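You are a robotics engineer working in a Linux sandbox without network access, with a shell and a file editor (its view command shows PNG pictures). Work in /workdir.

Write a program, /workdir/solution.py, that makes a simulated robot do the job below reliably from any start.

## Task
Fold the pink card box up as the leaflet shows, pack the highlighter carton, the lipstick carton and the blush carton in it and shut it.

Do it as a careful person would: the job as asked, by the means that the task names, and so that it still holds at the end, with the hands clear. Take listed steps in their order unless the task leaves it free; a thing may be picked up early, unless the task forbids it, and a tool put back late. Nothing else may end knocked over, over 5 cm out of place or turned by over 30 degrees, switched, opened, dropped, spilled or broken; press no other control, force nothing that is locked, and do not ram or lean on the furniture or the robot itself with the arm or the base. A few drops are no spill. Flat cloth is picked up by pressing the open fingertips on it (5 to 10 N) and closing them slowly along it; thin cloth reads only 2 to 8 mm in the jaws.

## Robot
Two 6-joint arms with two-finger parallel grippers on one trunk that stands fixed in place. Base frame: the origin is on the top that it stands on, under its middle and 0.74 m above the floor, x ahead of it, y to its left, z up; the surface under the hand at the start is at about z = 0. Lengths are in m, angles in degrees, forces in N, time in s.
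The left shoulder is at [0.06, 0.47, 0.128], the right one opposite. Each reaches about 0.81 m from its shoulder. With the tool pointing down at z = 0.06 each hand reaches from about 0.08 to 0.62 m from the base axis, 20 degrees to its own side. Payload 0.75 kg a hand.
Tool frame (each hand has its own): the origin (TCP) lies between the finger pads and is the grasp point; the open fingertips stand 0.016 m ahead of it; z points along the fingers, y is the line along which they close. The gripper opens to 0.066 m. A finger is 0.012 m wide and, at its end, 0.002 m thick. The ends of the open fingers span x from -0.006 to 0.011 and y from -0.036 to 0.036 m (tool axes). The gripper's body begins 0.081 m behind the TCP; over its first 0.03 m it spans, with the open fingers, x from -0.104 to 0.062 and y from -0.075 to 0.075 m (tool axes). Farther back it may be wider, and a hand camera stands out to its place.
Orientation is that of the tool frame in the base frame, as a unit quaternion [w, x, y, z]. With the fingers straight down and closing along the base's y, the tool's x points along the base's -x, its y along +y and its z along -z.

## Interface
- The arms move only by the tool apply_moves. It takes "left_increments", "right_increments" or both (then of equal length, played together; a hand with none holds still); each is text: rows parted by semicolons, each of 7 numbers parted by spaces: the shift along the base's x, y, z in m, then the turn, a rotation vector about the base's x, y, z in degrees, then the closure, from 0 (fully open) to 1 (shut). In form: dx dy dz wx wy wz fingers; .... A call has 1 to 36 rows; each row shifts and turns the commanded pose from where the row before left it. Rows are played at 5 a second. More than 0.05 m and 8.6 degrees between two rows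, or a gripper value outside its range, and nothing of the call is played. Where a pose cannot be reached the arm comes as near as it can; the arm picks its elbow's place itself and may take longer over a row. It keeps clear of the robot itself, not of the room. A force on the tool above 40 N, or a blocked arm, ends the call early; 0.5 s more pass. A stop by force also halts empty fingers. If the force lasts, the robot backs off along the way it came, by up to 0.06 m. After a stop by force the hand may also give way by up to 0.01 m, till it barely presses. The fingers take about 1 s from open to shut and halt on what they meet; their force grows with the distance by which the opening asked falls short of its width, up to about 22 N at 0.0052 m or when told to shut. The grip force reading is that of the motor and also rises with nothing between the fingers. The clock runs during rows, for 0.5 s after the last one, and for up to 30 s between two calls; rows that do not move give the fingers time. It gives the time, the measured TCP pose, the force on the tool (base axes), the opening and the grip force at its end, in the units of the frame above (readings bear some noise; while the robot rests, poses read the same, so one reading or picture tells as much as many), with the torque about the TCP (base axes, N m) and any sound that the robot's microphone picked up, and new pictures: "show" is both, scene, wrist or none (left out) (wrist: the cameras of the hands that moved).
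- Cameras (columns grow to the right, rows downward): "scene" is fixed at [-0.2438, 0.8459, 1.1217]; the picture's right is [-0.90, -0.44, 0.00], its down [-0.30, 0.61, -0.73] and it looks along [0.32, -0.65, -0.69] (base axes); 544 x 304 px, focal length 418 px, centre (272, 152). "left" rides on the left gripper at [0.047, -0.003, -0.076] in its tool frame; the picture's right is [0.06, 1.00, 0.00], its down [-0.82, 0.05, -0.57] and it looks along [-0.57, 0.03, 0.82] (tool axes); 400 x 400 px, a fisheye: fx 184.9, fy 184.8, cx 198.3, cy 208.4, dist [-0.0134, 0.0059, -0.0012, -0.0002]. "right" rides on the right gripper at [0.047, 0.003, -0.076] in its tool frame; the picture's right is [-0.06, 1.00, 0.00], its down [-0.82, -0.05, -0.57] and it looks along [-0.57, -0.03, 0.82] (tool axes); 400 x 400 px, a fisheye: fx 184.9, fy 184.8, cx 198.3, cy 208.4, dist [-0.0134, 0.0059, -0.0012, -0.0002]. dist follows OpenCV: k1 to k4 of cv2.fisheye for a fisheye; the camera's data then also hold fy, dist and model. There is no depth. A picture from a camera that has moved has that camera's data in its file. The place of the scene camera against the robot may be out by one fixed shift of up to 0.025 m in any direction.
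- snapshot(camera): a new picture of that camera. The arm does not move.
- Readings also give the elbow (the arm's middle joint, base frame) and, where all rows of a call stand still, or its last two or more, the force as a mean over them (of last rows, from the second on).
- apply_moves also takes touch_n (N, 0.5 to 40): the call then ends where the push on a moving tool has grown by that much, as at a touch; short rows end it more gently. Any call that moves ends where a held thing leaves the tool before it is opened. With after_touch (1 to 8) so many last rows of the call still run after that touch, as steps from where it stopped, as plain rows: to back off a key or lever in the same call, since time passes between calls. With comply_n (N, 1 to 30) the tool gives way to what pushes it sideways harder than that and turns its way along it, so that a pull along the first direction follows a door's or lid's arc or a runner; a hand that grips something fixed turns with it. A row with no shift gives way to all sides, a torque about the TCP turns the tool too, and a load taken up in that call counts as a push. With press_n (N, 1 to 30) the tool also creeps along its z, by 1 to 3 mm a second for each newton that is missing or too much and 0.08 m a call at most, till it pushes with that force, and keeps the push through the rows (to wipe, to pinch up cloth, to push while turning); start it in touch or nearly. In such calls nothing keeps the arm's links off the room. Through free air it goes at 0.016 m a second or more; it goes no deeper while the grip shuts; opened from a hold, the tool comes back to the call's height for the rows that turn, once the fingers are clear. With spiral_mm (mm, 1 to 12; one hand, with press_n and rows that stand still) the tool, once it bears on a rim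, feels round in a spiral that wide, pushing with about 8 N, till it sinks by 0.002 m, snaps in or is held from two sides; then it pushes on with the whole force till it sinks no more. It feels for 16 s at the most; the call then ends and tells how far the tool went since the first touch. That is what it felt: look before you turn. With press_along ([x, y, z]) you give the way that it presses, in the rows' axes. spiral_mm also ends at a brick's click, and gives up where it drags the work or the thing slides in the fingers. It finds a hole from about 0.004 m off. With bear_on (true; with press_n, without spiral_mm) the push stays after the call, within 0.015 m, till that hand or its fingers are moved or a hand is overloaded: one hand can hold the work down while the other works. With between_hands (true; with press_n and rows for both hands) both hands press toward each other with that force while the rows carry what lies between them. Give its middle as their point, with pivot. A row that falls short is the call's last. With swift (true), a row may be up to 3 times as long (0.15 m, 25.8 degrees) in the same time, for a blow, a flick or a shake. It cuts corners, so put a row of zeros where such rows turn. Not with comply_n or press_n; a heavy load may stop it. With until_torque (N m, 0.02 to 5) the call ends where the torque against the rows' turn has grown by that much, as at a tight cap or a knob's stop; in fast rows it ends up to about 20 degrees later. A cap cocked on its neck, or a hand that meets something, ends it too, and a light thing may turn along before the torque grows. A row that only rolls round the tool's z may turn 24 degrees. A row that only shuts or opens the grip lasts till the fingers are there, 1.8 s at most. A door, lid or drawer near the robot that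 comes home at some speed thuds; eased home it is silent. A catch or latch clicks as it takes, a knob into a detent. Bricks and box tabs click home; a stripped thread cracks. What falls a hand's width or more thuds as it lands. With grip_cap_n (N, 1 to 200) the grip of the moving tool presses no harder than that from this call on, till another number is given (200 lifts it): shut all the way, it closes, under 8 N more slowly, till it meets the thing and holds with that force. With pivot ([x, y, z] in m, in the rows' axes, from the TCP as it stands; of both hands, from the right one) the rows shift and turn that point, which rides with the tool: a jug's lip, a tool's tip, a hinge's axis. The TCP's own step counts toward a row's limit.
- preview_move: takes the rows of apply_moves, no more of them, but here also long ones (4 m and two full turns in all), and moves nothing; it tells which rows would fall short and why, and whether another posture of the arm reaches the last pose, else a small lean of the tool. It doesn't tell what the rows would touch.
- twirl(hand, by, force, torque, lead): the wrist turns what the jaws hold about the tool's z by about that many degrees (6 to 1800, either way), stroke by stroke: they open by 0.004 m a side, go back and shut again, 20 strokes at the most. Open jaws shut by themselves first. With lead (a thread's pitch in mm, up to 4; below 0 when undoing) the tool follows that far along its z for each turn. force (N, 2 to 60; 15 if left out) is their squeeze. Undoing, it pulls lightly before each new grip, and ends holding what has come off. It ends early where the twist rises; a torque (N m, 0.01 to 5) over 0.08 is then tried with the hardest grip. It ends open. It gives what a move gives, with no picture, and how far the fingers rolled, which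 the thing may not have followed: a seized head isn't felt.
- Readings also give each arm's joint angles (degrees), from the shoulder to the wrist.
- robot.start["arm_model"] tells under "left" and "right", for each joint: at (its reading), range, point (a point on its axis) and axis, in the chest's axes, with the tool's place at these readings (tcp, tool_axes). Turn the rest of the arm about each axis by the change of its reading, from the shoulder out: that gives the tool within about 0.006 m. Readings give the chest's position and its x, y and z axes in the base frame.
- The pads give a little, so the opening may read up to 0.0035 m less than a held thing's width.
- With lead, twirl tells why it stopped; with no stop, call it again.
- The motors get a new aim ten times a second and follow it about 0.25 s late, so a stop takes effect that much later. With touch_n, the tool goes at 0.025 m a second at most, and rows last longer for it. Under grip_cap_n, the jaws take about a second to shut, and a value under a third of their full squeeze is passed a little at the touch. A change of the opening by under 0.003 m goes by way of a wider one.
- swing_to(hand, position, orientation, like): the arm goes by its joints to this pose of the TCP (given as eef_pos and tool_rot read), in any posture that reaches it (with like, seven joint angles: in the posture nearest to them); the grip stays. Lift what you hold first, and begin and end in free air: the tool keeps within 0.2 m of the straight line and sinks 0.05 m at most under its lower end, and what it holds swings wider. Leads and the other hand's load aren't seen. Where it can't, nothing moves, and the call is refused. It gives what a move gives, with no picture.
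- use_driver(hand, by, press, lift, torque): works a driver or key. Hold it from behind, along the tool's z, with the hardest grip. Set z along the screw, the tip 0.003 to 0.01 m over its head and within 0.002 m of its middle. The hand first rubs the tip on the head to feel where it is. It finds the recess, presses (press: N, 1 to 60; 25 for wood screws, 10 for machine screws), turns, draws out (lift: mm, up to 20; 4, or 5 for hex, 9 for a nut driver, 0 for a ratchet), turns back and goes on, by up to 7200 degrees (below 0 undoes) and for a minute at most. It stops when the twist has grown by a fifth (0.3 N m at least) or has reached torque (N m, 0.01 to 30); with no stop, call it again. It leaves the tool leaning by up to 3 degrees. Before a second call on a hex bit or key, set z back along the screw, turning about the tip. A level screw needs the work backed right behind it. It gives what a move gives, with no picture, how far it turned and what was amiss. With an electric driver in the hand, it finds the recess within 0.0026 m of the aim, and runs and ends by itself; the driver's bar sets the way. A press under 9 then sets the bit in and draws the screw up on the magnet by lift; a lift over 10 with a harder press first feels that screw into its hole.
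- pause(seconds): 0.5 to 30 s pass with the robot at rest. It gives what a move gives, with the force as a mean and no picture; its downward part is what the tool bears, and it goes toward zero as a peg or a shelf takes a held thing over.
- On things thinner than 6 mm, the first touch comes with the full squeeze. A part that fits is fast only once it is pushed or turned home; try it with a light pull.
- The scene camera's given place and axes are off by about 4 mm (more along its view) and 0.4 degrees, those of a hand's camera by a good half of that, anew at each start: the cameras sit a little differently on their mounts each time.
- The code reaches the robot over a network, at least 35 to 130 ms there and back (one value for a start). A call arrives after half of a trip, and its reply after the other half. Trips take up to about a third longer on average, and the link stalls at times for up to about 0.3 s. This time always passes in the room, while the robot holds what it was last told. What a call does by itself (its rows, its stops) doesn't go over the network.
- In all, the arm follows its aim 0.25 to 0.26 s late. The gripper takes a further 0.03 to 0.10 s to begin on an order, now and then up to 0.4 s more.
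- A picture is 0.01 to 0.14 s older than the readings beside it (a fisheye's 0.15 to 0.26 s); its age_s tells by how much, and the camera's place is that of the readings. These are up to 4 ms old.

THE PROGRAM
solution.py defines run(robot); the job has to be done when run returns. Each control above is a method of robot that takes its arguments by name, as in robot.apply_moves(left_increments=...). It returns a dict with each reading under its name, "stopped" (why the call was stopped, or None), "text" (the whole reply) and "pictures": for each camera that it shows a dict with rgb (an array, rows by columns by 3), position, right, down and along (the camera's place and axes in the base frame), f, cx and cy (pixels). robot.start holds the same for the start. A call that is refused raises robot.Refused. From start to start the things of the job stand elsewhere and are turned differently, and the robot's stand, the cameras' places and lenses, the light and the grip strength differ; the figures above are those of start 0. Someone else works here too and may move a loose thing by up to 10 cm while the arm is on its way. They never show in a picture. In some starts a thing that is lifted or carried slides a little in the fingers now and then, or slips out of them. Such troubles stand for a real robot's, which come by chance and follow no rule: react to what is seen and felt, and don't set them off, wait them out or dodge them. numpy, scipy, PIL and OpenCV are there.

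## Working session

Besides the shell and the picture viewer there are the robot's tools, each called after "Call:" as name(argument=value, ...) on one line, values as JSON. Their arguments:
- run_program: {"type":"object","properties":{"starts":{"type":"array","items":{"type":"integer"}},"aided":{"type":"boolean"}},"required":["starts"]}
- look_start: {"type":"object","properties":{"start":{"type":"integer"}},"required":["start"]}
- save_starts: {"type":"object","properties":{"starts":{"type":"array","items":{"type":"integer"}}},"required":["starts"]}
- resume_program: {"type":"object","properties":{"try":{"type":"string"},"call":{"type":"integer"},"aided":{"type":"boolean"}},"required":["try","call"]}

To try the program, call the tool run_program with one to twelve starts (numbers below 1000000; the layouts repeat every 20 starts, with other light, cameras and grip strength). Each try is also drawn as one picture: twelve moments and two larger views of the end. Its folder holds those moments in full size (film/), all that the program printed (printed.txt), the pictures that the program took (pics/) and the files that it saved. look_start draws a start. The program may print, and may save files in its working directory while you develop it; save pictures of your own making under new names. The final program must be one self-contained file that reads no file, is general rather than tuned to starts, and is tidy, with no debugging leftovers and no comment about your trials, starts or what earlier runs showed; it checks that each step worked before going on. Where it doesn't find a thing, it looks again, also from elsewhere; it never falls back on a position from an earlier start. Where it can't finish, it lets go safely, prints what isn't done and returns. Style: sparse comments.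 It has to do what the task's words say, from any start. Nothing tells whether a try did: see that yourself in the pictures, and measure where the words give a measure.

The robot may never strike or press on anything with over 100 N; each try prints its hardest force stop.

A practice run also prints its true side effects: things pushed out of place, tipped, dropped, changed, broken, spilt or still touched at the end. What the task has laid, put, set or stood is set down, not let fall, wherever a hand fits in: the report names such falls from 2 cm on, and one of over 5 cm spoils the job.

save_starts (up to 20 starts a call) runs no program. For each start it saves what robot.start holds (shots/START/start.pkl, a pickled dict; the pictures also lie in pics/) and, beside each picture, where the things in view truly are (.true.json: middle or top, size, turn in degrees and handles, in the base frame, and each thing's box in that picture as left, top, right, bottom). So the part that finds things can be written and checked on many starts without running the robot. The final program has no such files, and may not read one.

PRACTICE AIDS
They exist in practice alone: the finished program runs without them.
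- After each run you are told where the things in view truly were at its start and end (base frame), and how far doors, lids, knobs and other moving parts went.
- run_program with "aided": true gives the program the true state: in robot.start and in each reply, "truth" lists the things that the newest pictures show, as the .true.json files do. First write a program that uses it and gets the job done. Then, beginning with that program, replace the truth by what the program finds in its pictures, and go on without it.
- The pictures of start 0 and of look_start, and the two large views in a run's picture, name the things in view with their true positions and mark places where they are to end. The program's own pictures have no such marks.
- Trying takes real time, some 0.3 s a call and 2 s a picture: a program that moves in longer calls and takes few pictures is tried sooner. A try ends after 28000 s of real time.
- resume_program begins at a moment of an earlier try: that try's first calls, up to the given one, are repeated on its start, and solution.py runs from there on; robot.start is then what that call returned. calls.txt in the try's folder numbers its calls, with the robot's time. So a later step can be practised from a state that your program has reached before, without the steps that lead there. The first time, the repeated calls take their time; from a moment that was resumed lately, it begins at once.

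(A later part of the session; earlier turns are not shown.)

```bash
cd /workdir; ./pr 044_start209 200 | sed -n '/== 5 /,/== -> False/p' | grep -v lock_front | cut -c1-175 ; echo; ./pr 044_start206 200 | sed -n '/== 5 /,/== 6/p' | grep -E '_front' | cut -c1-130
```

```text
== 5 rolling over and locking the front wall t=422
#134 grip |l[36 90 81] e[-1.8 -1.4 1.1] F[4 3 0]  
  outline_share 0.90
#135 grip |l[25 92 30] e[0.6 1.4 -1.1] F[0 0 3] o1.4  
#136 hold |r[-97 2 73] e[-2.4 1.7 -0.1] F[0 0 3]  
#137 hold |r[-95.6 0.8 4.8] e[-0.6 0.8 1.8] F[-5 0 19]  
#138 start_front |l[12 91 57] e[-0.2 0.4 0.6] F[-4 -3 2] o1.4  pink(262 49 8 73/5) fw=6
#139 start_front |r[-126 -1 68] e[-0.5 -1.4 -2.2] F[4 -1 -2]  
#140 start_front |l[16 90 49] e[-8.5 -0.6 17.4] F[-1 2 18] o1.4  pink(262 49 1 73/0)
#141 front |l[16 90 49] e[-8.4 -1. 17.3] F[4 6 33] o1.4  
#142 raise_front |r[-186 -22 19] e[0.2 -0.2 0.2] F[-3 0 1]  
#143 raise_front |r[-180 -22 14] e[-0.1 0.4 0.9] F[-5 1 1]  
#144 raise_front |r[-150 -22 50] e[2.6 0.2 0.3] F[0 -1 -3]  
#145 raise_front |r[-113 -21 81] e[2.4 0.8 1.1] F[-5 1 -1]  
#146 raise_front |r[-66 -22 91] e[2.1 0.2 0.2] F[-5 0 0]  
#147 roll_front |r[-57 -20 86] e[3.5 1.9 2.1] F[-5 0 -1]  
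#148 roll_front |r[-34 -19 78] e[2.4 2.6 1.1] F[-7 1 -1]  
#149 roll_front |r[-23 -22 53] e[0.7 0. -0.5] F[-7 1 0]  
#150 roll_front |r[-25 -22 38] e[-0.5 -0.3 -3.5] F[1 0 2]  
#151 roll_front |r[-30 -22 29] e[-1.2 0.4 -4. ] F[1 -1 2]  
#152 roll_front |r[-39 -22 17] e[-1.7 0.1 -6.2] F[6 -1 0]  
#173 let_go |r[-60 -23 8] e[2. -0.6 0.4] F[4 0 -3]  
#174 park |r[-313 -96 170] e[1.6 -0.6 0.5] F[4 -2 1]  
#175 let_go |l[21 88 41] e[-3.5 -3.4 9.5] F[0 1 1]  
#176 park |l[220 76 170] e[0.6 1.1 0. ] F[-1 -1 -3]  
#177 shoot |r[-27 -53 176] e[2.1 -1. 2.8] F[-8 2 -3]  
  find_box [266.5  46.3  72. ] err [ 0.3 -2.   0.7] share 0.99 rs=87(87) rbe=88(86) rfe=91(86) ls=88(90) lbe=91(86) lfe=88(86) fw=6(6) wt=0(0) iw=0(-0)
#178 park |r[-315 -98 171] e[-0.7 -2.7 0.8] F[3 -2 0]  
== -> False
== 5 rolling over and locking the front wall t=513
#179 grip |l[35 92 80] e[-2. 0.5 0.1] F[3 3 0]  
  outline_share 0.95
#180 grip |l[24 92 29] e[-0.5 1.3 -2.1] F[0 -1 3] o1.4  
#181 hold |r[-96 0 73] e[-1.4 -0.4 -0.4] F[1 0 2]  
#182 hold |r[-95.1 2.7 4.8] e[-0.1 2.7 1.8] F[-5 0 17]  fw=-0
#183 start_front |l[12 92 55] e[-0.2 0.9 -1.4] F[-6 -4 -2] o1.4  pink(263 44 21 72/18) fw=18 rfe=85
#184 start_front |r[-125 0 68] e[-0.2 -0.4 -1.7] F[5 0 -2]  pink(263 44 21 72/17)
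#185 start_front |l[26 91 31] e[1.4 0.1 -0.6] F[-5 -5 -2] o1.4  pink(265 48 2 72/1) fw=16
#186 front |l[26 91 29] e[2. -0. -2.] F[1 1 8] o1.4  pink(265 48 1 72/0)
#187 raise_front |r[-185 -22 20] e[1.4 0.1 1.6] F[-4 1 2]  
#188 raise_front |r[-179 -22 13] e[0.8 0.3 -0.6] F[-4 0 1]  
#189 raise_front |r[-153 -22 49] e[-1.1 0. -0.7] F[-1 0 -4]  iw=4 wt=5 fw=32
#190 raise_front |r[-115 -22 81] e[0.5 -0.3 0.5] F[-7 1 0]  iw=11 wt=12 fw=51 lfe=88
#191 raise_front |r[-68 -22 91] e[0.2 -0.2 -0.4] F[-7 1 0]  pink(266 49 1 73/0) iw=6 wt=7 fw=83 rfe=89 lfe=89
#192 roll_front |r[-59 -21 86] e[1.6 0.8 1.8] F[-7 0 0]  fw=90
#193 roll_front |r[-35 -23 80] e[1.5 -1.2 3.3] F[-7 0 2]  pink(269 52 1 75/0) iw=13 wt=33 rfe=91
#194 roll_front |r[-21 -23 56] e[2.3 -0.7 2.1] F[-7 0 2]  wt=77 rfe=94
#195 roll_front |r[-24 -23 42] e[0.7 -0.9 0.3] F[2 -1 6]  wt=98 iw=16 fw=88 rfe=90 rs=90
#196 roll_front |r[-28 -20 33] e[1.3 1.8 -0. ] F[1 0 5]  pink(266 49 1 72/0) iw=28
#197 roll_front |r[-37 -21 21] e[0.5 1.4 -2.7] F[8 0 2]  iw=50
#211 let_go |r[-61.5 -23.3 7. ] e[1. -1.3 -1. ] F[3 0 -2]  
#212 park |r[-310 -97 169] e[2.4 -1.8 -1.2] F[4 -2 0]  
#213 let_go |l[24 89 32] e[-0.3 -1.9 0.6] F[-1 -1 -3]  pink(265 47 1 72/0)
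#214 park |l[221 79 169] e[0.6 0.6 -0.8] F[-1 -3 -1]  
#215 shoot |r[-27 -51 174] e[2. 1.4 0.1] F[-8 2 -3]  
  find_box [267.1  46.7  71.2] err [-0.1 -1.6 -0.1] share 1.00 rs=87(89) rbe=88(86) rfe=91(90) ls=88(90) lbe=91(86) lfe=88(90) fw=89(90) wt=87(83) iw=96(96)
#216 park |r[-313 -98 170] e[-0.5 -3.3 -0.1] F[4 -2 -1]  
== -> True
== 6 folding the lid's flap t=596
#217 grip |l[-1 90 84] e[-1.3 -0.7 1.7] F[5 3 -1]  
  outline_share 0.73
#218 grip |l[1 91 31] e[0.9 0.2 -0.7] F[1 0 2] o1.4  
#219 carry |l[-1 90 35] e[-1.2 -1.2 3. ] F[11 2 0] o1.4  pink(286 -65 5 96/0)
#220 carry |l[-1 90 34] e[-1.5 -1.3 2.1] F[-6 -1 1]  pink(285 -66 1 96/0)
#221 park |l[345 -6 171] e[-0.3 -1.1 0.8] F[-3 -4 0]  
#222 shoot |l[149 -45 176] e[-1.6 0.9 0.7] F[5 3 -2]  
  find_box [287.  -65.9  95. ] err [-0.1 -1.2 -0.3] share 1.00 rs=87(89) rbe=88(86) rfe=91(90) ls=88(90) lbe=91(86) lfe=88(90) fw=89(90) wt=87(83) iw=96(96)
#223 park |l[346 -5 170] e[0.9 0.4 -0.3] F[-4 -3 1]  
#224 hold |r[138 27 73] e[-0.6 2.3 0.1] F[0 0 3]  
  outline_share 0.92
#225 hold |r[137.9 27.8 4.5] e[-1.1 2.8 1.5] F[0 -1 24]  
#226 hold |r[138. 27.8 4.5] e[-1. 2.8 1.5] F[-3 1 23]  
#227 hold |r[138. 27.8 4.5] e[-1. 2.8 1.5] F[-4 2 26]  
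#228 hold |r[138. 27.8 4.4] e[-1. 2.8 1.4] F[0 0 31]  
#229 pry |l[291.2 34.9 4.8] e[-1.5 -0.1 -0.2] F[4 2 1]  
#230 pry |l[288.1 33. 4.3] e[-3.2 -2. 1.5] F[0 0 2]  
#231 pry |l[291. 34.4 1.2] e[-1.3 -0.6 0.6] F[-2 -1 14]  
#232 pry |l[283.9 36.2 1.3] e[1.2 1.2 0.7] F[25 -1 2]  pink(287 -67 1 96/0)
#233 pry |l[283 36 9] e[1.9 1.4 -3.7] F[20 -2 -4]  f=10
#234 pry |l[276 36 26] e[8.7 1.2 -6.6] F[25 2 9]  f=34
#235 pry |l[294 37 13] e[1.7 2.1 -1.5] F[-4 -2 -2]  f=13
#236 fold |l[299. 36.9 6.7] e[1.3 1.9 -1.6] F[0 0 2]  
#237 fold |l[289.9 33.6 4.8] e[-1.8 -1.4 1.5] F[4 2 1]  
#238 fold |l[271 35 27] e[2.1 -0.1 0.6] F[5 2 -2]  f=44
#239 fold |l[241 33 35] e[1.9 -1.6 0.2] F[-3 -3 0]  f=88
#240 fold |l[237 34 36] e[1. -1.3 0.8] F[-3 -3 0]  f=95
#241 fold |l[286 33 72] e[0. -2.1 0.3] F[0 -1 -3]  f=46
#242 park |l[346 -4 172] e[-1.1 -0.9 1.8] F[0 0 -2] |r[-212 44 170] e[-1.1 -1.7 -0.2] F[4 -3 1]  
#243 shoot |l[226 -45 162] e[0.5 -1.6 0.4] F[3 3 -1]  
  find_box [288.7 -66.1  95.2] err [-0.5 -1.4 -0. ] share 0.97 rs=87(89) rbe=88(86) rfe=91(90) ls=88(90) lbe=91(86) lfe=88(90) fw=89(90) wt=87(83) iw=96(96) f=45(46)
#244 park |l[347 -3 169] e[0.4 -0.3 -0.8] F[-5 -4 0]  
== -> True
== 7 folding the left wing t=664
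#245 grip |l[-1 93 87] e[-1.3 2.2 4.9] F[10 2 -1]  
  outline_share 0.67
#246 grip |l[0 91 32] e[0.3 0.2 0.5] F[2 0 1] o1.4  
#247 carry |l[0 91 33] e[-0. -0. 0.8] F[-6 -5 -1] o1.4  pink(224 55 2 63/0)
#248 carry |l[0 90 33] e[-0.5 -0.8 0.9] F[-4 -6 0] o1.4  pink(189 61 2 46/0)
#249 carry |l[0 90 33] e[0.5 -1. 1.2] F[-2 -6 0] o1.4  pink(170 50 2 33/0)
#250 carry |l[2 90 33] e[1.5 -1.2 1.1] F[1 6 0] o1.4  pink(164 30 2 18/0)
#251 carry |l[1 90 33] e[1.5 -0.5 1.3] F[-2 5 0] o1.4  pink(172 10 2 1/0)
#252 carry |l[1 90 33] e[1.5 -0.5 1.4] F[0 -1 0]  
#253 park |l[88 268 169] e[-0.1 0.4 -0.6] F[4 -3 0]  
#254 shoot |l[109 -11 186] e[-0.5 -0.1 2.5] F[-4 7 -2]  
  find_box [173.8  11.2  -0. ] err [-0.3 -0.2 -0.3] share 0.99 rs=87(89) rbe=88(86) rfe=91(90) ls=88(90) lbe=91(86) lfe=88(90) fw=89(90) wt=87(83) iw=96(96) f=45(46)
#255 park |l[88 269 171] e[-0.1 1.3 0.9] F[3 -3 1]  
#256 hold |r[183 -38 72] e[-1.8 0.2 -0.8] F[1 0 2]  
  outline_share 1.00
#257 hold |r[182.7 -38.3 3.5] e[-2.3 -0.3 0.5] F[-1 -2 18]  
#258 hold |r[182.6 -38.3 3.5] e[-2.4 -0.3 0.5] F[-1 -2 20]  
#259 hold |r[182.6 -38.3 3.4] e[-2.4 -0.3 0.4] F[0 3 25]  
#260 pry |l[200.3 138.6 7.7] e[0.3 -0.8 2.7] F[-4 4 0]  
#261 pry |l[201.2 137.2 4.9] e[1.2 -1.8 2.1] F[-1 1 2]  
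#262 pry |l[201.5 136.8 2.8] e[1.5 -1.6 2.2] F[-1 1 1]  
#263 pry |l[201.2 136.9 1.1] e[1.2 -0.2 2.3] F[-4 7 3]  
#264 pry |l[201.2 136.8 1.1] e[1.2 -0.3 3. ] F[-3 4 7]  
#265 pry |l[202.4 131. 0.9] e[2.4 1.6 2.8] F[-1 22 1]  pink(172 10 1 0/0)
#266 pry |l[202.4 130.2 5.6] e[2.4 2.6 -4.8] F[3 19 -3]  lw=7
#267 pry |l[203 127 19] e[2.5 12.4 -11.8] F[-6 23 5]  lw=24
#268 pry |l[200. 141.2 6.6] e[0. 2.6 -5.2] F[6 -6 -3]  lw=9
#269 fold |l[199.5 146. 7.7] e[-0.5 1.6 -0.6] F[-4 4 1]  
#270 fold |l[200.9 137.8 4.1] e[0.9 -0.5 0.8] F[-4 5 2]  
#271 fold |l[201 123 22] e[0.8 7.4 -5. ] F[-4 7 -2]  lw=32
#272 fold |l[204 89 32] e[3.8 3.2 -3. ] F[6 -3 -1]  lw=83
#273 fold |l[202 57 19] e[2. -1.3 -0.3] F[-2 4 3]  lw=150
#274 fold |l[202 53 9] e[2. -1.1 -0.2] F[-3 4 3]  lw=169
#275 fold |l[201.8 52.8 7.6] e[1.8 -1.1 -0.2] F[0 2 6]  lw=172
#276 fold |l[201 99 68] e[1.2 -0.3 -2.8] F[0 -1 -3]  lw=93
#277 park |l[86 269 169] e[0.3 0.4 -1.3] F[4 -3 0] |r[88 -291 169] e[1.8 0.5 -0.9] F[4 3 0]  pink(174 10 1 0/0)
#278 shoot |l[108 -13 183] e[-1.6 -1.7 0.1] F[-4 7 -3]  
  find_box [175.6  11.5  -0.7] err [-0.6  0.2  0. ] share 0.98 rs=87(89) rbe=88(86) rfe=91(90) ls=88(90) lbe=91(86) lfe=88(90) fw=89(90) wt=87(83) iw=96(96) f=45(46) lw=93(93)
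#279 park |l[86 269 170] e[-0.4 -0.2 -0.2] F[4 -4 0]  
== -> True
== 8 folding the right wing t=750
#280 hold |l[185 38 73] e[-0.2 0.1 0.3] F[1 0 2]  
  outline_share 0.99
#281 hold |l[185.7 38.1 4.6] e[0.7 0.1 1.6] F[2 -1 19]  lw=88
#282 hold |l[185.7 38.1 4.6] e[0.7 0.1 1.6] F[0 0 23]  
#283 hold |l[185.7 38.1 4.5] e[0.7 0.1 1.5] F[1 0 27]  
#284 pry |r[199.1 -138.2 7.7] e[-0.9 1.2 2.7] F[-3 -4 2]  
#285 pry |r[199. -137.1 4.2] e[-1. 2.3 1.4] F[0 0 2]  
#286 pry |r[198.9 -136.8 2.6] e[-1.1 1.6 2. ] F[-2 -3 3]  
#287 pry |r[199.2 -136.5 0.5] e[-0.8 0.5 1.5] F[-4 -5 1]  
#288 pry |r[199.5 -136.2 0.4] e[-0.5 0.9 2.1] F[-2 -4 1]  
#289 pry |r[200.4 -135.3 -0.3] e[0.4 1.8 2.1] F[-2 -1 4]  
#290 pry |r[200.4 -135.2 -0.3] e[0.4 1.9 2.8] F[0 0 9]  
#291 pry |r[201.3 -129.8 -0.3] e[1.3 -0.4 2.8] F[2 -20 3]  
#292 pry |r[201. -129.4 4.7] e[1. -1.9 -4.6] F[4 -17 -3]  pink(174 12 1 0/0) rw=7
#293 pry |r[201 -125 19] e[1.1 -11.1 -10.2] F[-5 -22 4]  rw=26
#294 pry |r[199.5 -140.8 7.2] e[-0.5 -2.2 -3.5] F[6 7 -2]  rw=10
#295 fold |r[199 -142 10] e[-1. 2.1 1.5] F[-2 -2 2]  
#296 fold |r[200.1 -138.6 3.2] e[0.1 -0.2 -0.1] F[-4 -4 1]  
#297 fold |r[201 -123 21] e[0.7 -7.6 -5.2] F[-4 -7 -2]  rw=33
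#298 fold |r[203 -93 31] e[2.8 -7. -4.1] F[5 3 0]  rw=77
#299 fold |r[201 -60 20] e[1.2 -2. 0.7] F[-2 -4 4]  rw=144
#300 fold |r[201 -55 10] e[1.3 -0.9 0.3] F[-2 -3 3]  rw=166
#301 fold |r[200.8 -54.9 6.2] e[0.8 -1. -1.6] F[-3 -4 6]  rw=172
#302 fold |r[202 -102 67] e[1.7 -2.6 -4.1] F[1 1 -4]  rw=92
#303 park |l[82 268 169] e[0.8 -1.4 -1.1] F[3 -3 1] |r[89 -295 168] e[1.3 -4.8 -2.1] F[3 2 0]  pink(175 10 1 0/0)
#304 shoot |r[109 14 185] e[-1.4 2.3 2.2] F[-3 -9 -3]  
  find_box [177.   11.2  -0.2] err [-0.2 -0.1  0.6] share 0.97 rs=87(89) rbe=88(86) rfe=91(90) ls=88(90) lbe=91(86) lfe=88(90) fw=89(90) wt=87(83) iw=96(96) f=45(46) lw=93(88)
#305 park |r[92 -293 168] e[4. -2.9 -1.5] F[3 2 1]  
== -> True
== 9 raising the back wall t=803
#306 grip |l[1 89 83] e[1. -1.5 1. ] F[-2 5 0]  
  outline_share 0.81
#307 grip |l[-1 92 30] e[-0.9 1.1 -1.8] F[0 -1 3] o1.4  
#308 carry |l[1 91 31] e[0.6 0.4 -1.3] F[0 -6 -2] o1.4  pink(162 31 1 18/0)
#309 carry |l[1 91 30] e[0.8 0.5 -1.7] F[-2 -6 0] o1.4  pink(169 51 1 32/0)
#310 carry |l[1 91 32] e[0.5 0. -0.5] F[2 4 0] o1.4  pink(189 62 2 45/0)
#311 carry |l[0 91 32] e[0.1 0.3 0. ] F[3 3 1] o1.4  pink(223 54 3 62/0)
#312 carry |l[0 90 32] e[-0.1 -0.5 0.4] F[5 3 0] o1.4  pink(239 20 3 80/1)
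#313 carry |l[0 90 33] e[-0. -0.5 0.9] F[0 0 0]  pink(239 20 1 80/0)
#314 park |l[259 27 168] e[-0.1 1.3 -1.6] F[-2 -4 1]  
#315 shoot |l[119 -38 179] e[-1.2 -0.2 1.7] F[3 4 -2]  
  find_box [241.2  19.4  79.8] err [ 0.  -1.9  0.6] share 1.00 rs=87(89) rbe=88(86) rfe=91(90) ls=88(90) lbe=91(86) lfe=88(90) fw=89(90) wt=87(83) iw=96(96) f=45(46) lw=93(88)
#316 park |l[260 24 171] e[0.7 -1.7 0.6] F[-2 -4 -1]  
#317 hold |r[5 -41 72] e[-2.5 4.1 -1.2] F[0 0 2]  
  outline_share 0.81
#318 hold |r[7.1 -41.7 4.4] e[-0.9 3.3 1.4] F[-3 1 14]  
#319 hold |r[7.1 -41.6 4.4] e[-0.9 3.4 1.4] F[3 -1 17]  
#320 grip |l[221 88 91] e[-0.1 1.6 -0.8] F[-2 -3 0]  
#321 grip |l[203 87 21] e[0.2 1.1 -2.6] F[0 0 3] o1.4  lw=91
#322 lift_lid |l[122 87 129] e[0.9 0.9 -0.6] F[8 5 -5] o1.4  bw=63 l=-7 lbe=88
#323 lift_lid |l[179 86 143] e[-1.2 0. 1.6] F[-1 -1 -3]  bw=21 lbe=86
#324 raise_lid |l[264 49 114] e[-0.1 0.6 -1.3] F[1 0 2]  
#325 raise_lid |l[265 49 40] e[1. 0.6 -0.1] F[1 0 2]  l=-2
#326 raise_lid |l[178 47 123] e[1.5 -1. -0.2] F[3 3 -1]  l=7 bw=47
#327 raise_lid |l[69 48 156] e[0.5 0. -0. ] F[5 3 -2]  pink(239 20 1 81/0) rbe=89 l=9 bw=84
#328 back |l[239 49 170] e[1. 0.9 0.5] F[-1 0 -3]  rbe=87 bw=32
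#329 park |l[260 27 170] e[-0.1 -0.6 0.1] F[1 1 0] |r[-292 -74 168] e[-0.3 -2.5 -2. ] F[4 -4 1]  l=0
#330 shoot |l[80 -37 179] e[-0.2 1. 1.4] F[4 4 -2]  
  find_box [241.8  20.2  80. ] err [ 0.6 -1.1 -0.3] share 0.96 rs=87(89) rbe=88(87) rfe=91(90) ls=88(90) lbe=91(86) lfe=88(90) fw=89(90) wt=87(83) iw=96(96) f=45(46) lw=93(90)
#331 park |l[259 29 170] e[-0.7 1.6 -0.4] F[-2 -5 0]  
== -> True
== 10 packing the lipstick carton t=884
#332 shoot |r[-262 6 177] e[0.6 -0.7 -1.2] F[-3 1 -3]  
  spot_carton 0.47 [ 149.8 -254.6   80. ]
#333 shoot |r[-246 43 106] e[-2.1 -0.2 -2.8] F[0 0 2]  
  spot_carton 0.63 [ 148.2 -252.3   80. ]
  measure_carton 0.39 [ 146.2 -252.    82. ]
  lettering 0.508
#334 pick |r[-289 46 44] e[-4.5 -0.9 -1.9] F[1 1 2]  
  measure_carton 0.62 [ 145.6 -252.5  -98. ]
#335 pick |r[-288 47 42] e[-3.6 0.3 -4.1] F[-2 0 0]  
#336 feel_down |r[-284 47 14] e[0.5 -0. -0.4] F[1 -1 2]  
#337 feel_down |r[-284 47 11] e[0.2 0.3 -0.6] F[0 0 3]  
#338 feel_down |r[-284 47 9] e[0.8 0.2 -0.2] F[0 0 2]  
#339 feel_down |r[-284.1 47. 7.7] e[0.6 0.1 1.2] F[-2 1 13]  
#340 pick |r[-281 47 15] e[4.1 0.2 4.5] F[2 0 -1] o22.7  lips(146 -252 20 -8/0)
#341 pack |r[-282 46 91] e[2.7 -1.2 2.9] F[1 -1 -4] o22.7  lips(147 -254 96 -9/0)
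#342 pack |r[5 2 92] e[3.1 4.8 2.9] F[-8 1 -1] o22.7  lips(238 22 95 -10/1)
  outline_share 1.00
#343 set_down |r[3 2 73] e[1.8 5. 2.8] F[1 0 2] o22.7  lips(237 20 75 -10/1)
#344 set_down |r[3 2 53] e[1.1 5.2 0.9] F[2 1 3] o22.7  lips(237 20 55 -10/1)
#345 set_down |r[2 -1 38] e[0.5 2.5 -0.2] F[0 0 2] o22.7  lips(240 19 40 -10/1)
#346 feel_down |r[2 -2 16] e[-0. 1.4 0.2] F[1 -1 2] o22.7  lips(240 18 18 -10/1)
#347 feel_down |r[2 -2 14] e[0.1 1.5 0.6] F[1 1 1] o22.7  
#348 feel_down |r[2 -2 11] e[0.2 1.5 0.4] F[0 -1 2] o22.7  lips(241 18 14 -10/1)
#349 feel_down |r[2 -2 11] e[0.2 1.5 2.5] F[2 0 7] o22.7  lips(241 18 14 -10/0)
#350 set_down |r[1.4 -1.2 6.4] e[-0.2 1.8 -2.1] F[1 0 4]  
#351 shoot |r[-30 -51 171] e[-0. -2.8 -3.6] F[9 -3 2]  
  find_box [241.5  19.6  80.1] err [ 0.3 -1.7 -0.2] share 0.99 rs=87(89) rbe=88(87) rfe=91(90) ls=88(90) lbe=91(86) lfe=88(90) fw=89(90) wt=87(83) iw=96(96) f=45(46) lw=93(90)
#352 park |r[-291 -74 169] e[1.7 -4.1 -0.6] F[4 -2 1]  
  measure_carton 0.33 [243.2  14.9  80.1]
== -> True
== 11 packing the highlighter carton t=925
#353 shoot |r[-260 5 178] e[1.2 -1.5 -0.9] F[-3 1 -2]  
  spot_carton 0.71 [  58. -246.    0.]
#354 shoot |r[-253 142 108] e[-1.9 -0.5 -1. ] F[0 0 2]  
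  spot_carton 0.74 [  58. -244.    0.]
  measure_carton 0.69 [  57.5 -245.     2. ]
  lettering 0.084
#355 pick |r[-296 137 43] e[-3.2 0.8 -3.2] F[0 0 2]  
  measure_carton 0.62 [  57.6 -245.5  -88. ]
#356 pick |r[-295 136 42] e[-2.9 -0.1 -3.5] F[2 1 -2]  
#357 feel_down |r[-292 136 16] e[0.3 -0.1 2.5] F[1 1 2]  
#358 feel_down |r[-293 136 14] e[-0.5 -0.1 2.1] F[0 1 2]  
#359 feel_down |r[-292 135 11] e[0.2 -0.4 2. ] F[2 2 2]  
#360 feel_down |r[-292 135 8] e[0.3 -0.5 1.9] F[0 0 2]  
#361 feel_down |r[-291.8 135.2 7.6] e[0.5 -0.5 3.6] F[-4 1 20]  
#362 pick |r[-289 135 15] e[3.8 -0.3 4.3] F[0 0 -1] o54.9  high(58 -246 18 2/0)
#363 pack |r[-291 133 93] e[1.5 -2.9 4.4] F[2 -1 -4] o54.9  high(60 -249 95 2/0)
#364 pack |r[3 42 95] e[1. -3.9 6.7] F[-7 1 -2] o54.9  high(195 29 98 -100/1)
  outline_share 0.87
#365 set_down |r[2 42 75] e[-0.1 -4. 5.5] F[1 -1 2] o54.9  high(195 29 78 -100/1)
#366 set_down |r[2 42 55] e[0.7 -3.8 3.4] F[1 -1 2] o54.9  high(195 29 57 -100/1)
#367 set_down |r[2 44 39] e[0.2 -2.3 1.6] F[1 0 1] o54.9  high(193 29 42 -100/1)
#368 feel_down |r[2 46 16] e[0.3 0.3 -0.1] F[0 1 2] o54.9  high(191 29 18 -99/1)
#369 feel_down |r[2 46 13] e[-0.1 0.3 -0.5] F[-1 0 2] o54.9  high(191 29 15 -99/1)
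#370 feel_down |r[2 46 11] e[0.4 0.3 0.4] F[1 -1 2] o54.9  
#371 feel_down |r[2 46 9] e[0.7 0.1 1. ] F[0 0 2] o54.9  high(191 29 12 -100/1)
#372 feel_down |r[2 46 9] e[0.6 0.1 3.3] F[0 0 12] o54.9  
#373 set_down |r[1.8 46.7 6.1] e[0.2 0.7 0.2] F[1 0 7]  high(191 30 12 -100/0)
#374 shoot |r[-29 -49 173] e[1.8 -0.6 -1.2] F[7 -3 1]  
  find_box [241.2  18.7  80.1] err [ 0.1 -2.6 -0.2] share 0.99 rs=87(89) rbe=88(87) rfe=91(90) ls=88(90) lbe=91(86) lfe=88(90) fw=89(90) wt=87(83) iw=96(96) f=45(46) lw=93(90)
#375 park |r[-289 -74 172] e[2.6 -4.4 2.4] F[4 -2 1]  
  measure_carton 0.74 [192.6  30.9  80.1]
== -> True
== 12 packing the blush carton t=969
#376 shoot |r[-258 6 178] e[3.1 -0.4 -0.2] F[-4 1 -3]  
  spot_carton 0.55 [ 233.1 -258.4   75. ]
#377 shoot |r[-231 -46 107] e[1.1 -2.4 -1.6] F[-2 1 0]  
  spot_carton 0.58 [ 233.1 -258.4   80. ]
  measure_carton 0.41 [ 233.2 -257.9   78. ]
  lettering 0.112
#378 pick |r[-272 -42 46] e[1.8 -2. -0.1] F[0 0 2]  
  measure_carton 0.45 [ 232.6 -258.3 -102. ]
#379 pick |r[-273 -41 45] e[1.4 -1.7 -1.3] F[2 -1 1]  
#380 feel_down |r[-274 -41 14] e[-0.1 -0.9 -0.3] F[0 -1 3]  
#381 feel_down |r[-274 -41 12] e[-0. -0.8 0.1] F[0 0 3]  
#382 feel_down |r[-274 -41 9] e[-0. -0.9 0.1] F[0 -1 3]  
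#383 feel_down |r[-274.1 -40.4 7.6] e[-0.2 -0.7 1.1] F[0 1 8]  
#384 pick |r[-271 -41 14] e[2.6 -1.5 3.5] F[1 0 0] o49.0  blus(234 -258 18 -12/0)
#385 pack |r[-272 -41 90] e[1.9 -0.9 2.1] F[1 -1 -4] o49.0  blus(234 -258 94 -11/0)
#386 pack |r[4 -45 91] e[2.8 4.3 3.1] F[-8 2 -2] o49.0  blus(285 15 95 81/1)
  outline_share 0.92
#387 set_down |r[3 -45 72] e[1.7 4.4 2.5] F[1 -1 2] o49.0  blus(285 14 75 81/1)
#388 set_down |r[3 -45 53] e[1.1 3.7 1.7] F[1 0 2] o49.0  blus(286 13 56 81/0)
#389 set_down |r[2 -46 38] e[0.9 2.8 1. ] F[0 -1 2] o49.0  blus(287 13 42 81/1)
#390 feel_down |r[1 -48 16] e[-0.3 0.8 0.7] F[0 -1 2] o49.0  blus(289 11 19 81/1)
#391 feel_down |r[2 -49 13] e[0.1 0.4 0.7] F[0 -1 2] o49.0  blus(289 12 17 81/1)
#392 feel_down |r[2 -48 9] e[0.1 0.5 -0.6] F[0 -1 2] o49.0  blus(289 12 13 81/1)
#393 feel_down |r[2 -49 8] e[0.5 0.2 0.6] F[0 1 6] o49.0  
#394 set_down |r[2. -48.8 7.6] e[0.4 0.2 0.1] F[1 0 4]  blus(289 12 12 81/0)
#395 shoot |r[-30 -51 170] e[0.4 -2.8 -4.8] F[9 -4 2]  
#396 shoot |r[-30 -51 170] e[0.3 -2.7 -4.7] F[9 -3 2]  
  find_box [241.6  19.1  80.1] err [ 0.5 -2.3 -0.2] share 0.99 rs=87(89) rbe=88(87) rfe=91(90) ls=88(90) lbe=91(86) lfe=88(90) fw=89(90) wt=87(83) iw=96(96) f=45(46) lw=93(90)
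#397 park |r[-289 -74 171] e[2. -3.7 0.7] F[4 -3 0]  
  measure_carton 0.31 [289.4  10.3  80.1]
== -> True
== 13 shutting the lid t=1020
#398 shut |r[-64 -59 79] e[1.5 -1.5 -2.3] F[1 0 2]  
  outline_share 0.96
#399 shut |r[-66 -58 54] e[-0.7 -1.1 -2.4] F[-1 1 16]  
#400 raise_lid |l[248 50 155] e[2.4 1.8 -0.2] F[-1 1 3]  
#401 raise_lid |l[247 48 78] e[1.1 0.4 -1.7] F[0 -1 4]  
#402 raise_lid |l[156 46 136] e[-0.7 -1.8 -0.1] F[3 3 0]  l=4 lbe=88
#403 raise_lid |l[67 47 157] e[0.8 -1.1 0.1] F[5 3 -1]  l=7 lbe=89 rbe=89
#404 tuck_lid |l[0 47 131] e[0.3 -1.4 -0.2] F[4 0 1]  blus(289 12 12 81/1) lips(241 18 14 -10/1) high(191 30 12 -100/1) pink(239 20 2 81/1) l=41
#405 tuck_lid |l[-2 48 130] e[-0.8 -0.4 -0.2] F[6 2 0]  
#406 tuck_lid |l[-42 47 148] e[-0.8 -0.8 1.9] F[4 2 -1]  blus(289 12 12 81/0) lips(241 18 14 -10/0) high(191 30 12 -100/0) pink(239 20 1 81/0) f=50
#407 tuck_lid |l[-47 47 135] e[-1.6 -0.8 1.3] F[4 2 0]  f=63 l=44
#408 tuck_lid |l[-48 47 123] e[-0.9 -0.9 2.4] F[5 3 0]  f=74 l=50
#409 tuck_lid |l[-49 47 108] e[-0.6 -0.7 2.1] F[6 5 0]  f=78 l=61
#410 tuck_lid |l[-49 47 96] e[-0.6 -1. 3.4] F[6 3 0]  f=88 l=64
#411 tuck_lid |l[-48 46 89] e[-1.3 -2.5 3.6] F[6 2 -1]  f=94
#412 tuck_lid |l[-46 45 77] e[0.9 -2.6 2.1] F[-1 0 2]  f=104 l=70
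#413 tuck_lid |l[-49 46 70] e[-0.8 -2.3 5.4] F[-4 1 6]  blus(289 13 11 80/0) pink(240 20 1 80/0) f=102 l=74 rw=90
#414 tuck_lid |l[-3 49 72] e[0.3 0.5 -1.5] F[-7 -4 2]  blus(289 13 12 81/0) pink(239 20 1 81/0) f=96 l=79
#415 tuck_lid |l[-3 49 71] e[0.4 0.5 -0.8] F[-7 -3 1]  f=95 l=81
#416 tuck_lid |l[-5 49 64] e[0.6 0.6 -4.4] F[-7 -3 0]  f=93 l=86
#417 tuck_lid |l[-6 48 58] e[1.1 0.3 -4.6] F[1 1 2]  f=89 l=91
#418 tuck_lid |l[-5 48 57] e[2.1 0.2 -2.3] F[1 0 4]  
#419 tuck_lid |l[-6 48 56] e[1.6 0.5 -1.4] F[0 1 5]  f=87 l=93
#420 park |l[201 31 225] e[0.8 -0.2 -0.3] F[-3 -3 2]  bw=88
#421 park |l[260 27 224] e[-0.6 0.4 -0.5] F[-3 -4 2]  
#422 park |l[261 28 224] e[0.4 1.2 -0.7] F[-2 -3 0] |r[-291 -73 225] e[0.1 -3.7 0.4] F[3 -3 2]  
#423 shoot |l[92 11 240] e[-2.4 -0.1 0.8] F[3 3 -2]  
  find_box [240.5  20.3  80.2] err [-1.7 -1.1 -0.1] share 0.99 rs=87(89) rbe=88(90) rfe=91(90) ls=88(90) lbe=91(90) lfe=88(90) fw=89(90) wt=87(84) iw=96(96) f=45(86) lw=93(90)
#424 park |l[260 25 227] e[-0. -1.8 1.8] F[-3 -4 2]  
== -> True
ALL DONE
t=1084 real 1625

#130 start_front |l[13 92 55] e[0.8 0.9 -1.6] F[-5 -3 1] o1.3  pink(259 45 21 72/17) fw=17
#131 start_front |r[-126 1 69] e[-1.2 1.2 -1. ] F[5 0 -2]  pink(259 45 21 73/17)
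#132 start_front |l[24 91 30] e[-0.1 -0.1 -1.6] F[-5 -4 -2] o1.3  pink(261 47 2 72/0) fw=16
#134 raise_front |r[-186 -22 19] e[0.2 -0.2 0.8] F[-4 1 2]  
#135 raise_front |r[-180 -21 13] e[0. 1.1 -0.1] F[-4 0 2]  
#136 raise_front |r[-154 -25 50] e[-1.5 -2.7 0.1] F[-5 -2 -2]  pink(262 50 1 73/0) iw=7 wt=8 fw=28
#137 raise_front |r[-116 -24 82] e[-0.7 -2.1 1.5] F[-8 0 2]  iw=13 wt=14 fw=49
#138 raise_front |r[-68 -22 92] e[0.2 -0.1 1.1] F[-7 1 -1]  iw=6 wt=7 fw=83 rfe=89 lfe=89
#139 roll_front |r[-59 -21 86] e[1.5 0.6 2.3] F[-8 1 0]  fw=90
#140 roll_front |r[-35 -24 80] e[1.5 -1.7 3.8] F[-8 -1 2]  pink(264 53 1 75/0) iw=13 wt=35 rfe=90
#141 roll_front |r[-21 -23 57] e[2.4 -0.8 3.5] F[-6 0 2]  wt=77 rfe=92
#142 roll_front |r[-24 -23 44] e[0.9 -1.1 2. ] F[2 0 6]  wt=98 fw=88 rfe=90 rs=90
#143 roll_front |r[-28 -21 34] e[1. 1.1 1.3] F[-1 -1 6]  pink(262 49 1 72/0) iw=26
#144 roll_front |r[-36 -21 23] e[1. 1.1 -0.7] F[7 0 2]  iw=46 fw=90 wt=99
#145 lock_front |r[-35 -22 15] e[3.3 0.4 5.5] F[-6 0 3]  iw=50
#146 lock_front |r[-60 -23 16] e[2.9 -1. 7.1] F[8 -1 4] o7.1  pink(263 51 1 73/0) iw=108 wt=72
#147 lock_front |r[-59 -23 16] e[3.1 -1. 7.1] F[8 -1 5] o6.9  
#148 lock_front |r[-59 -23 16] e[3. -1. 8.1] F[-1 0 13] o6.9  
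#149 lock_front |r[-60 -23 16] e[2.9 -1. 8. ] F[-1 0 18] o6.9  
#150 lock_front |r[-60 -23 16] e[2.9 -1. 7.6] F[0 0 21] o7.1  iw=103 wt=77
#151 lock_front |r[-60 -23 15] e[2.8 -1.2 6.8] F[-2 0 23] o7.1 ['heard: click, click'] iw=97 wt=84
#152 lock_front |r[-60 -22 9] e[2.5 -0.2 1.3] F[-2 0 -2]  iw=94
```

```bash
cd /workdir && ls && wc -l src/*.py
```

```text
exp
keep
mk
mk_old
pa
pics
pr
ps
py
runs
shots
solution.py
src
start0
tools
v
  124 src/arm.py
   88 src/base0.py
   87 src/base1.py
   54 src/box.py
   72 src/dev.py
   78 src/dev_old.py
  440 src/job.py
  126 src/kin.py
  202 src/rig.py
  281 src/see.py
 1552 total
```

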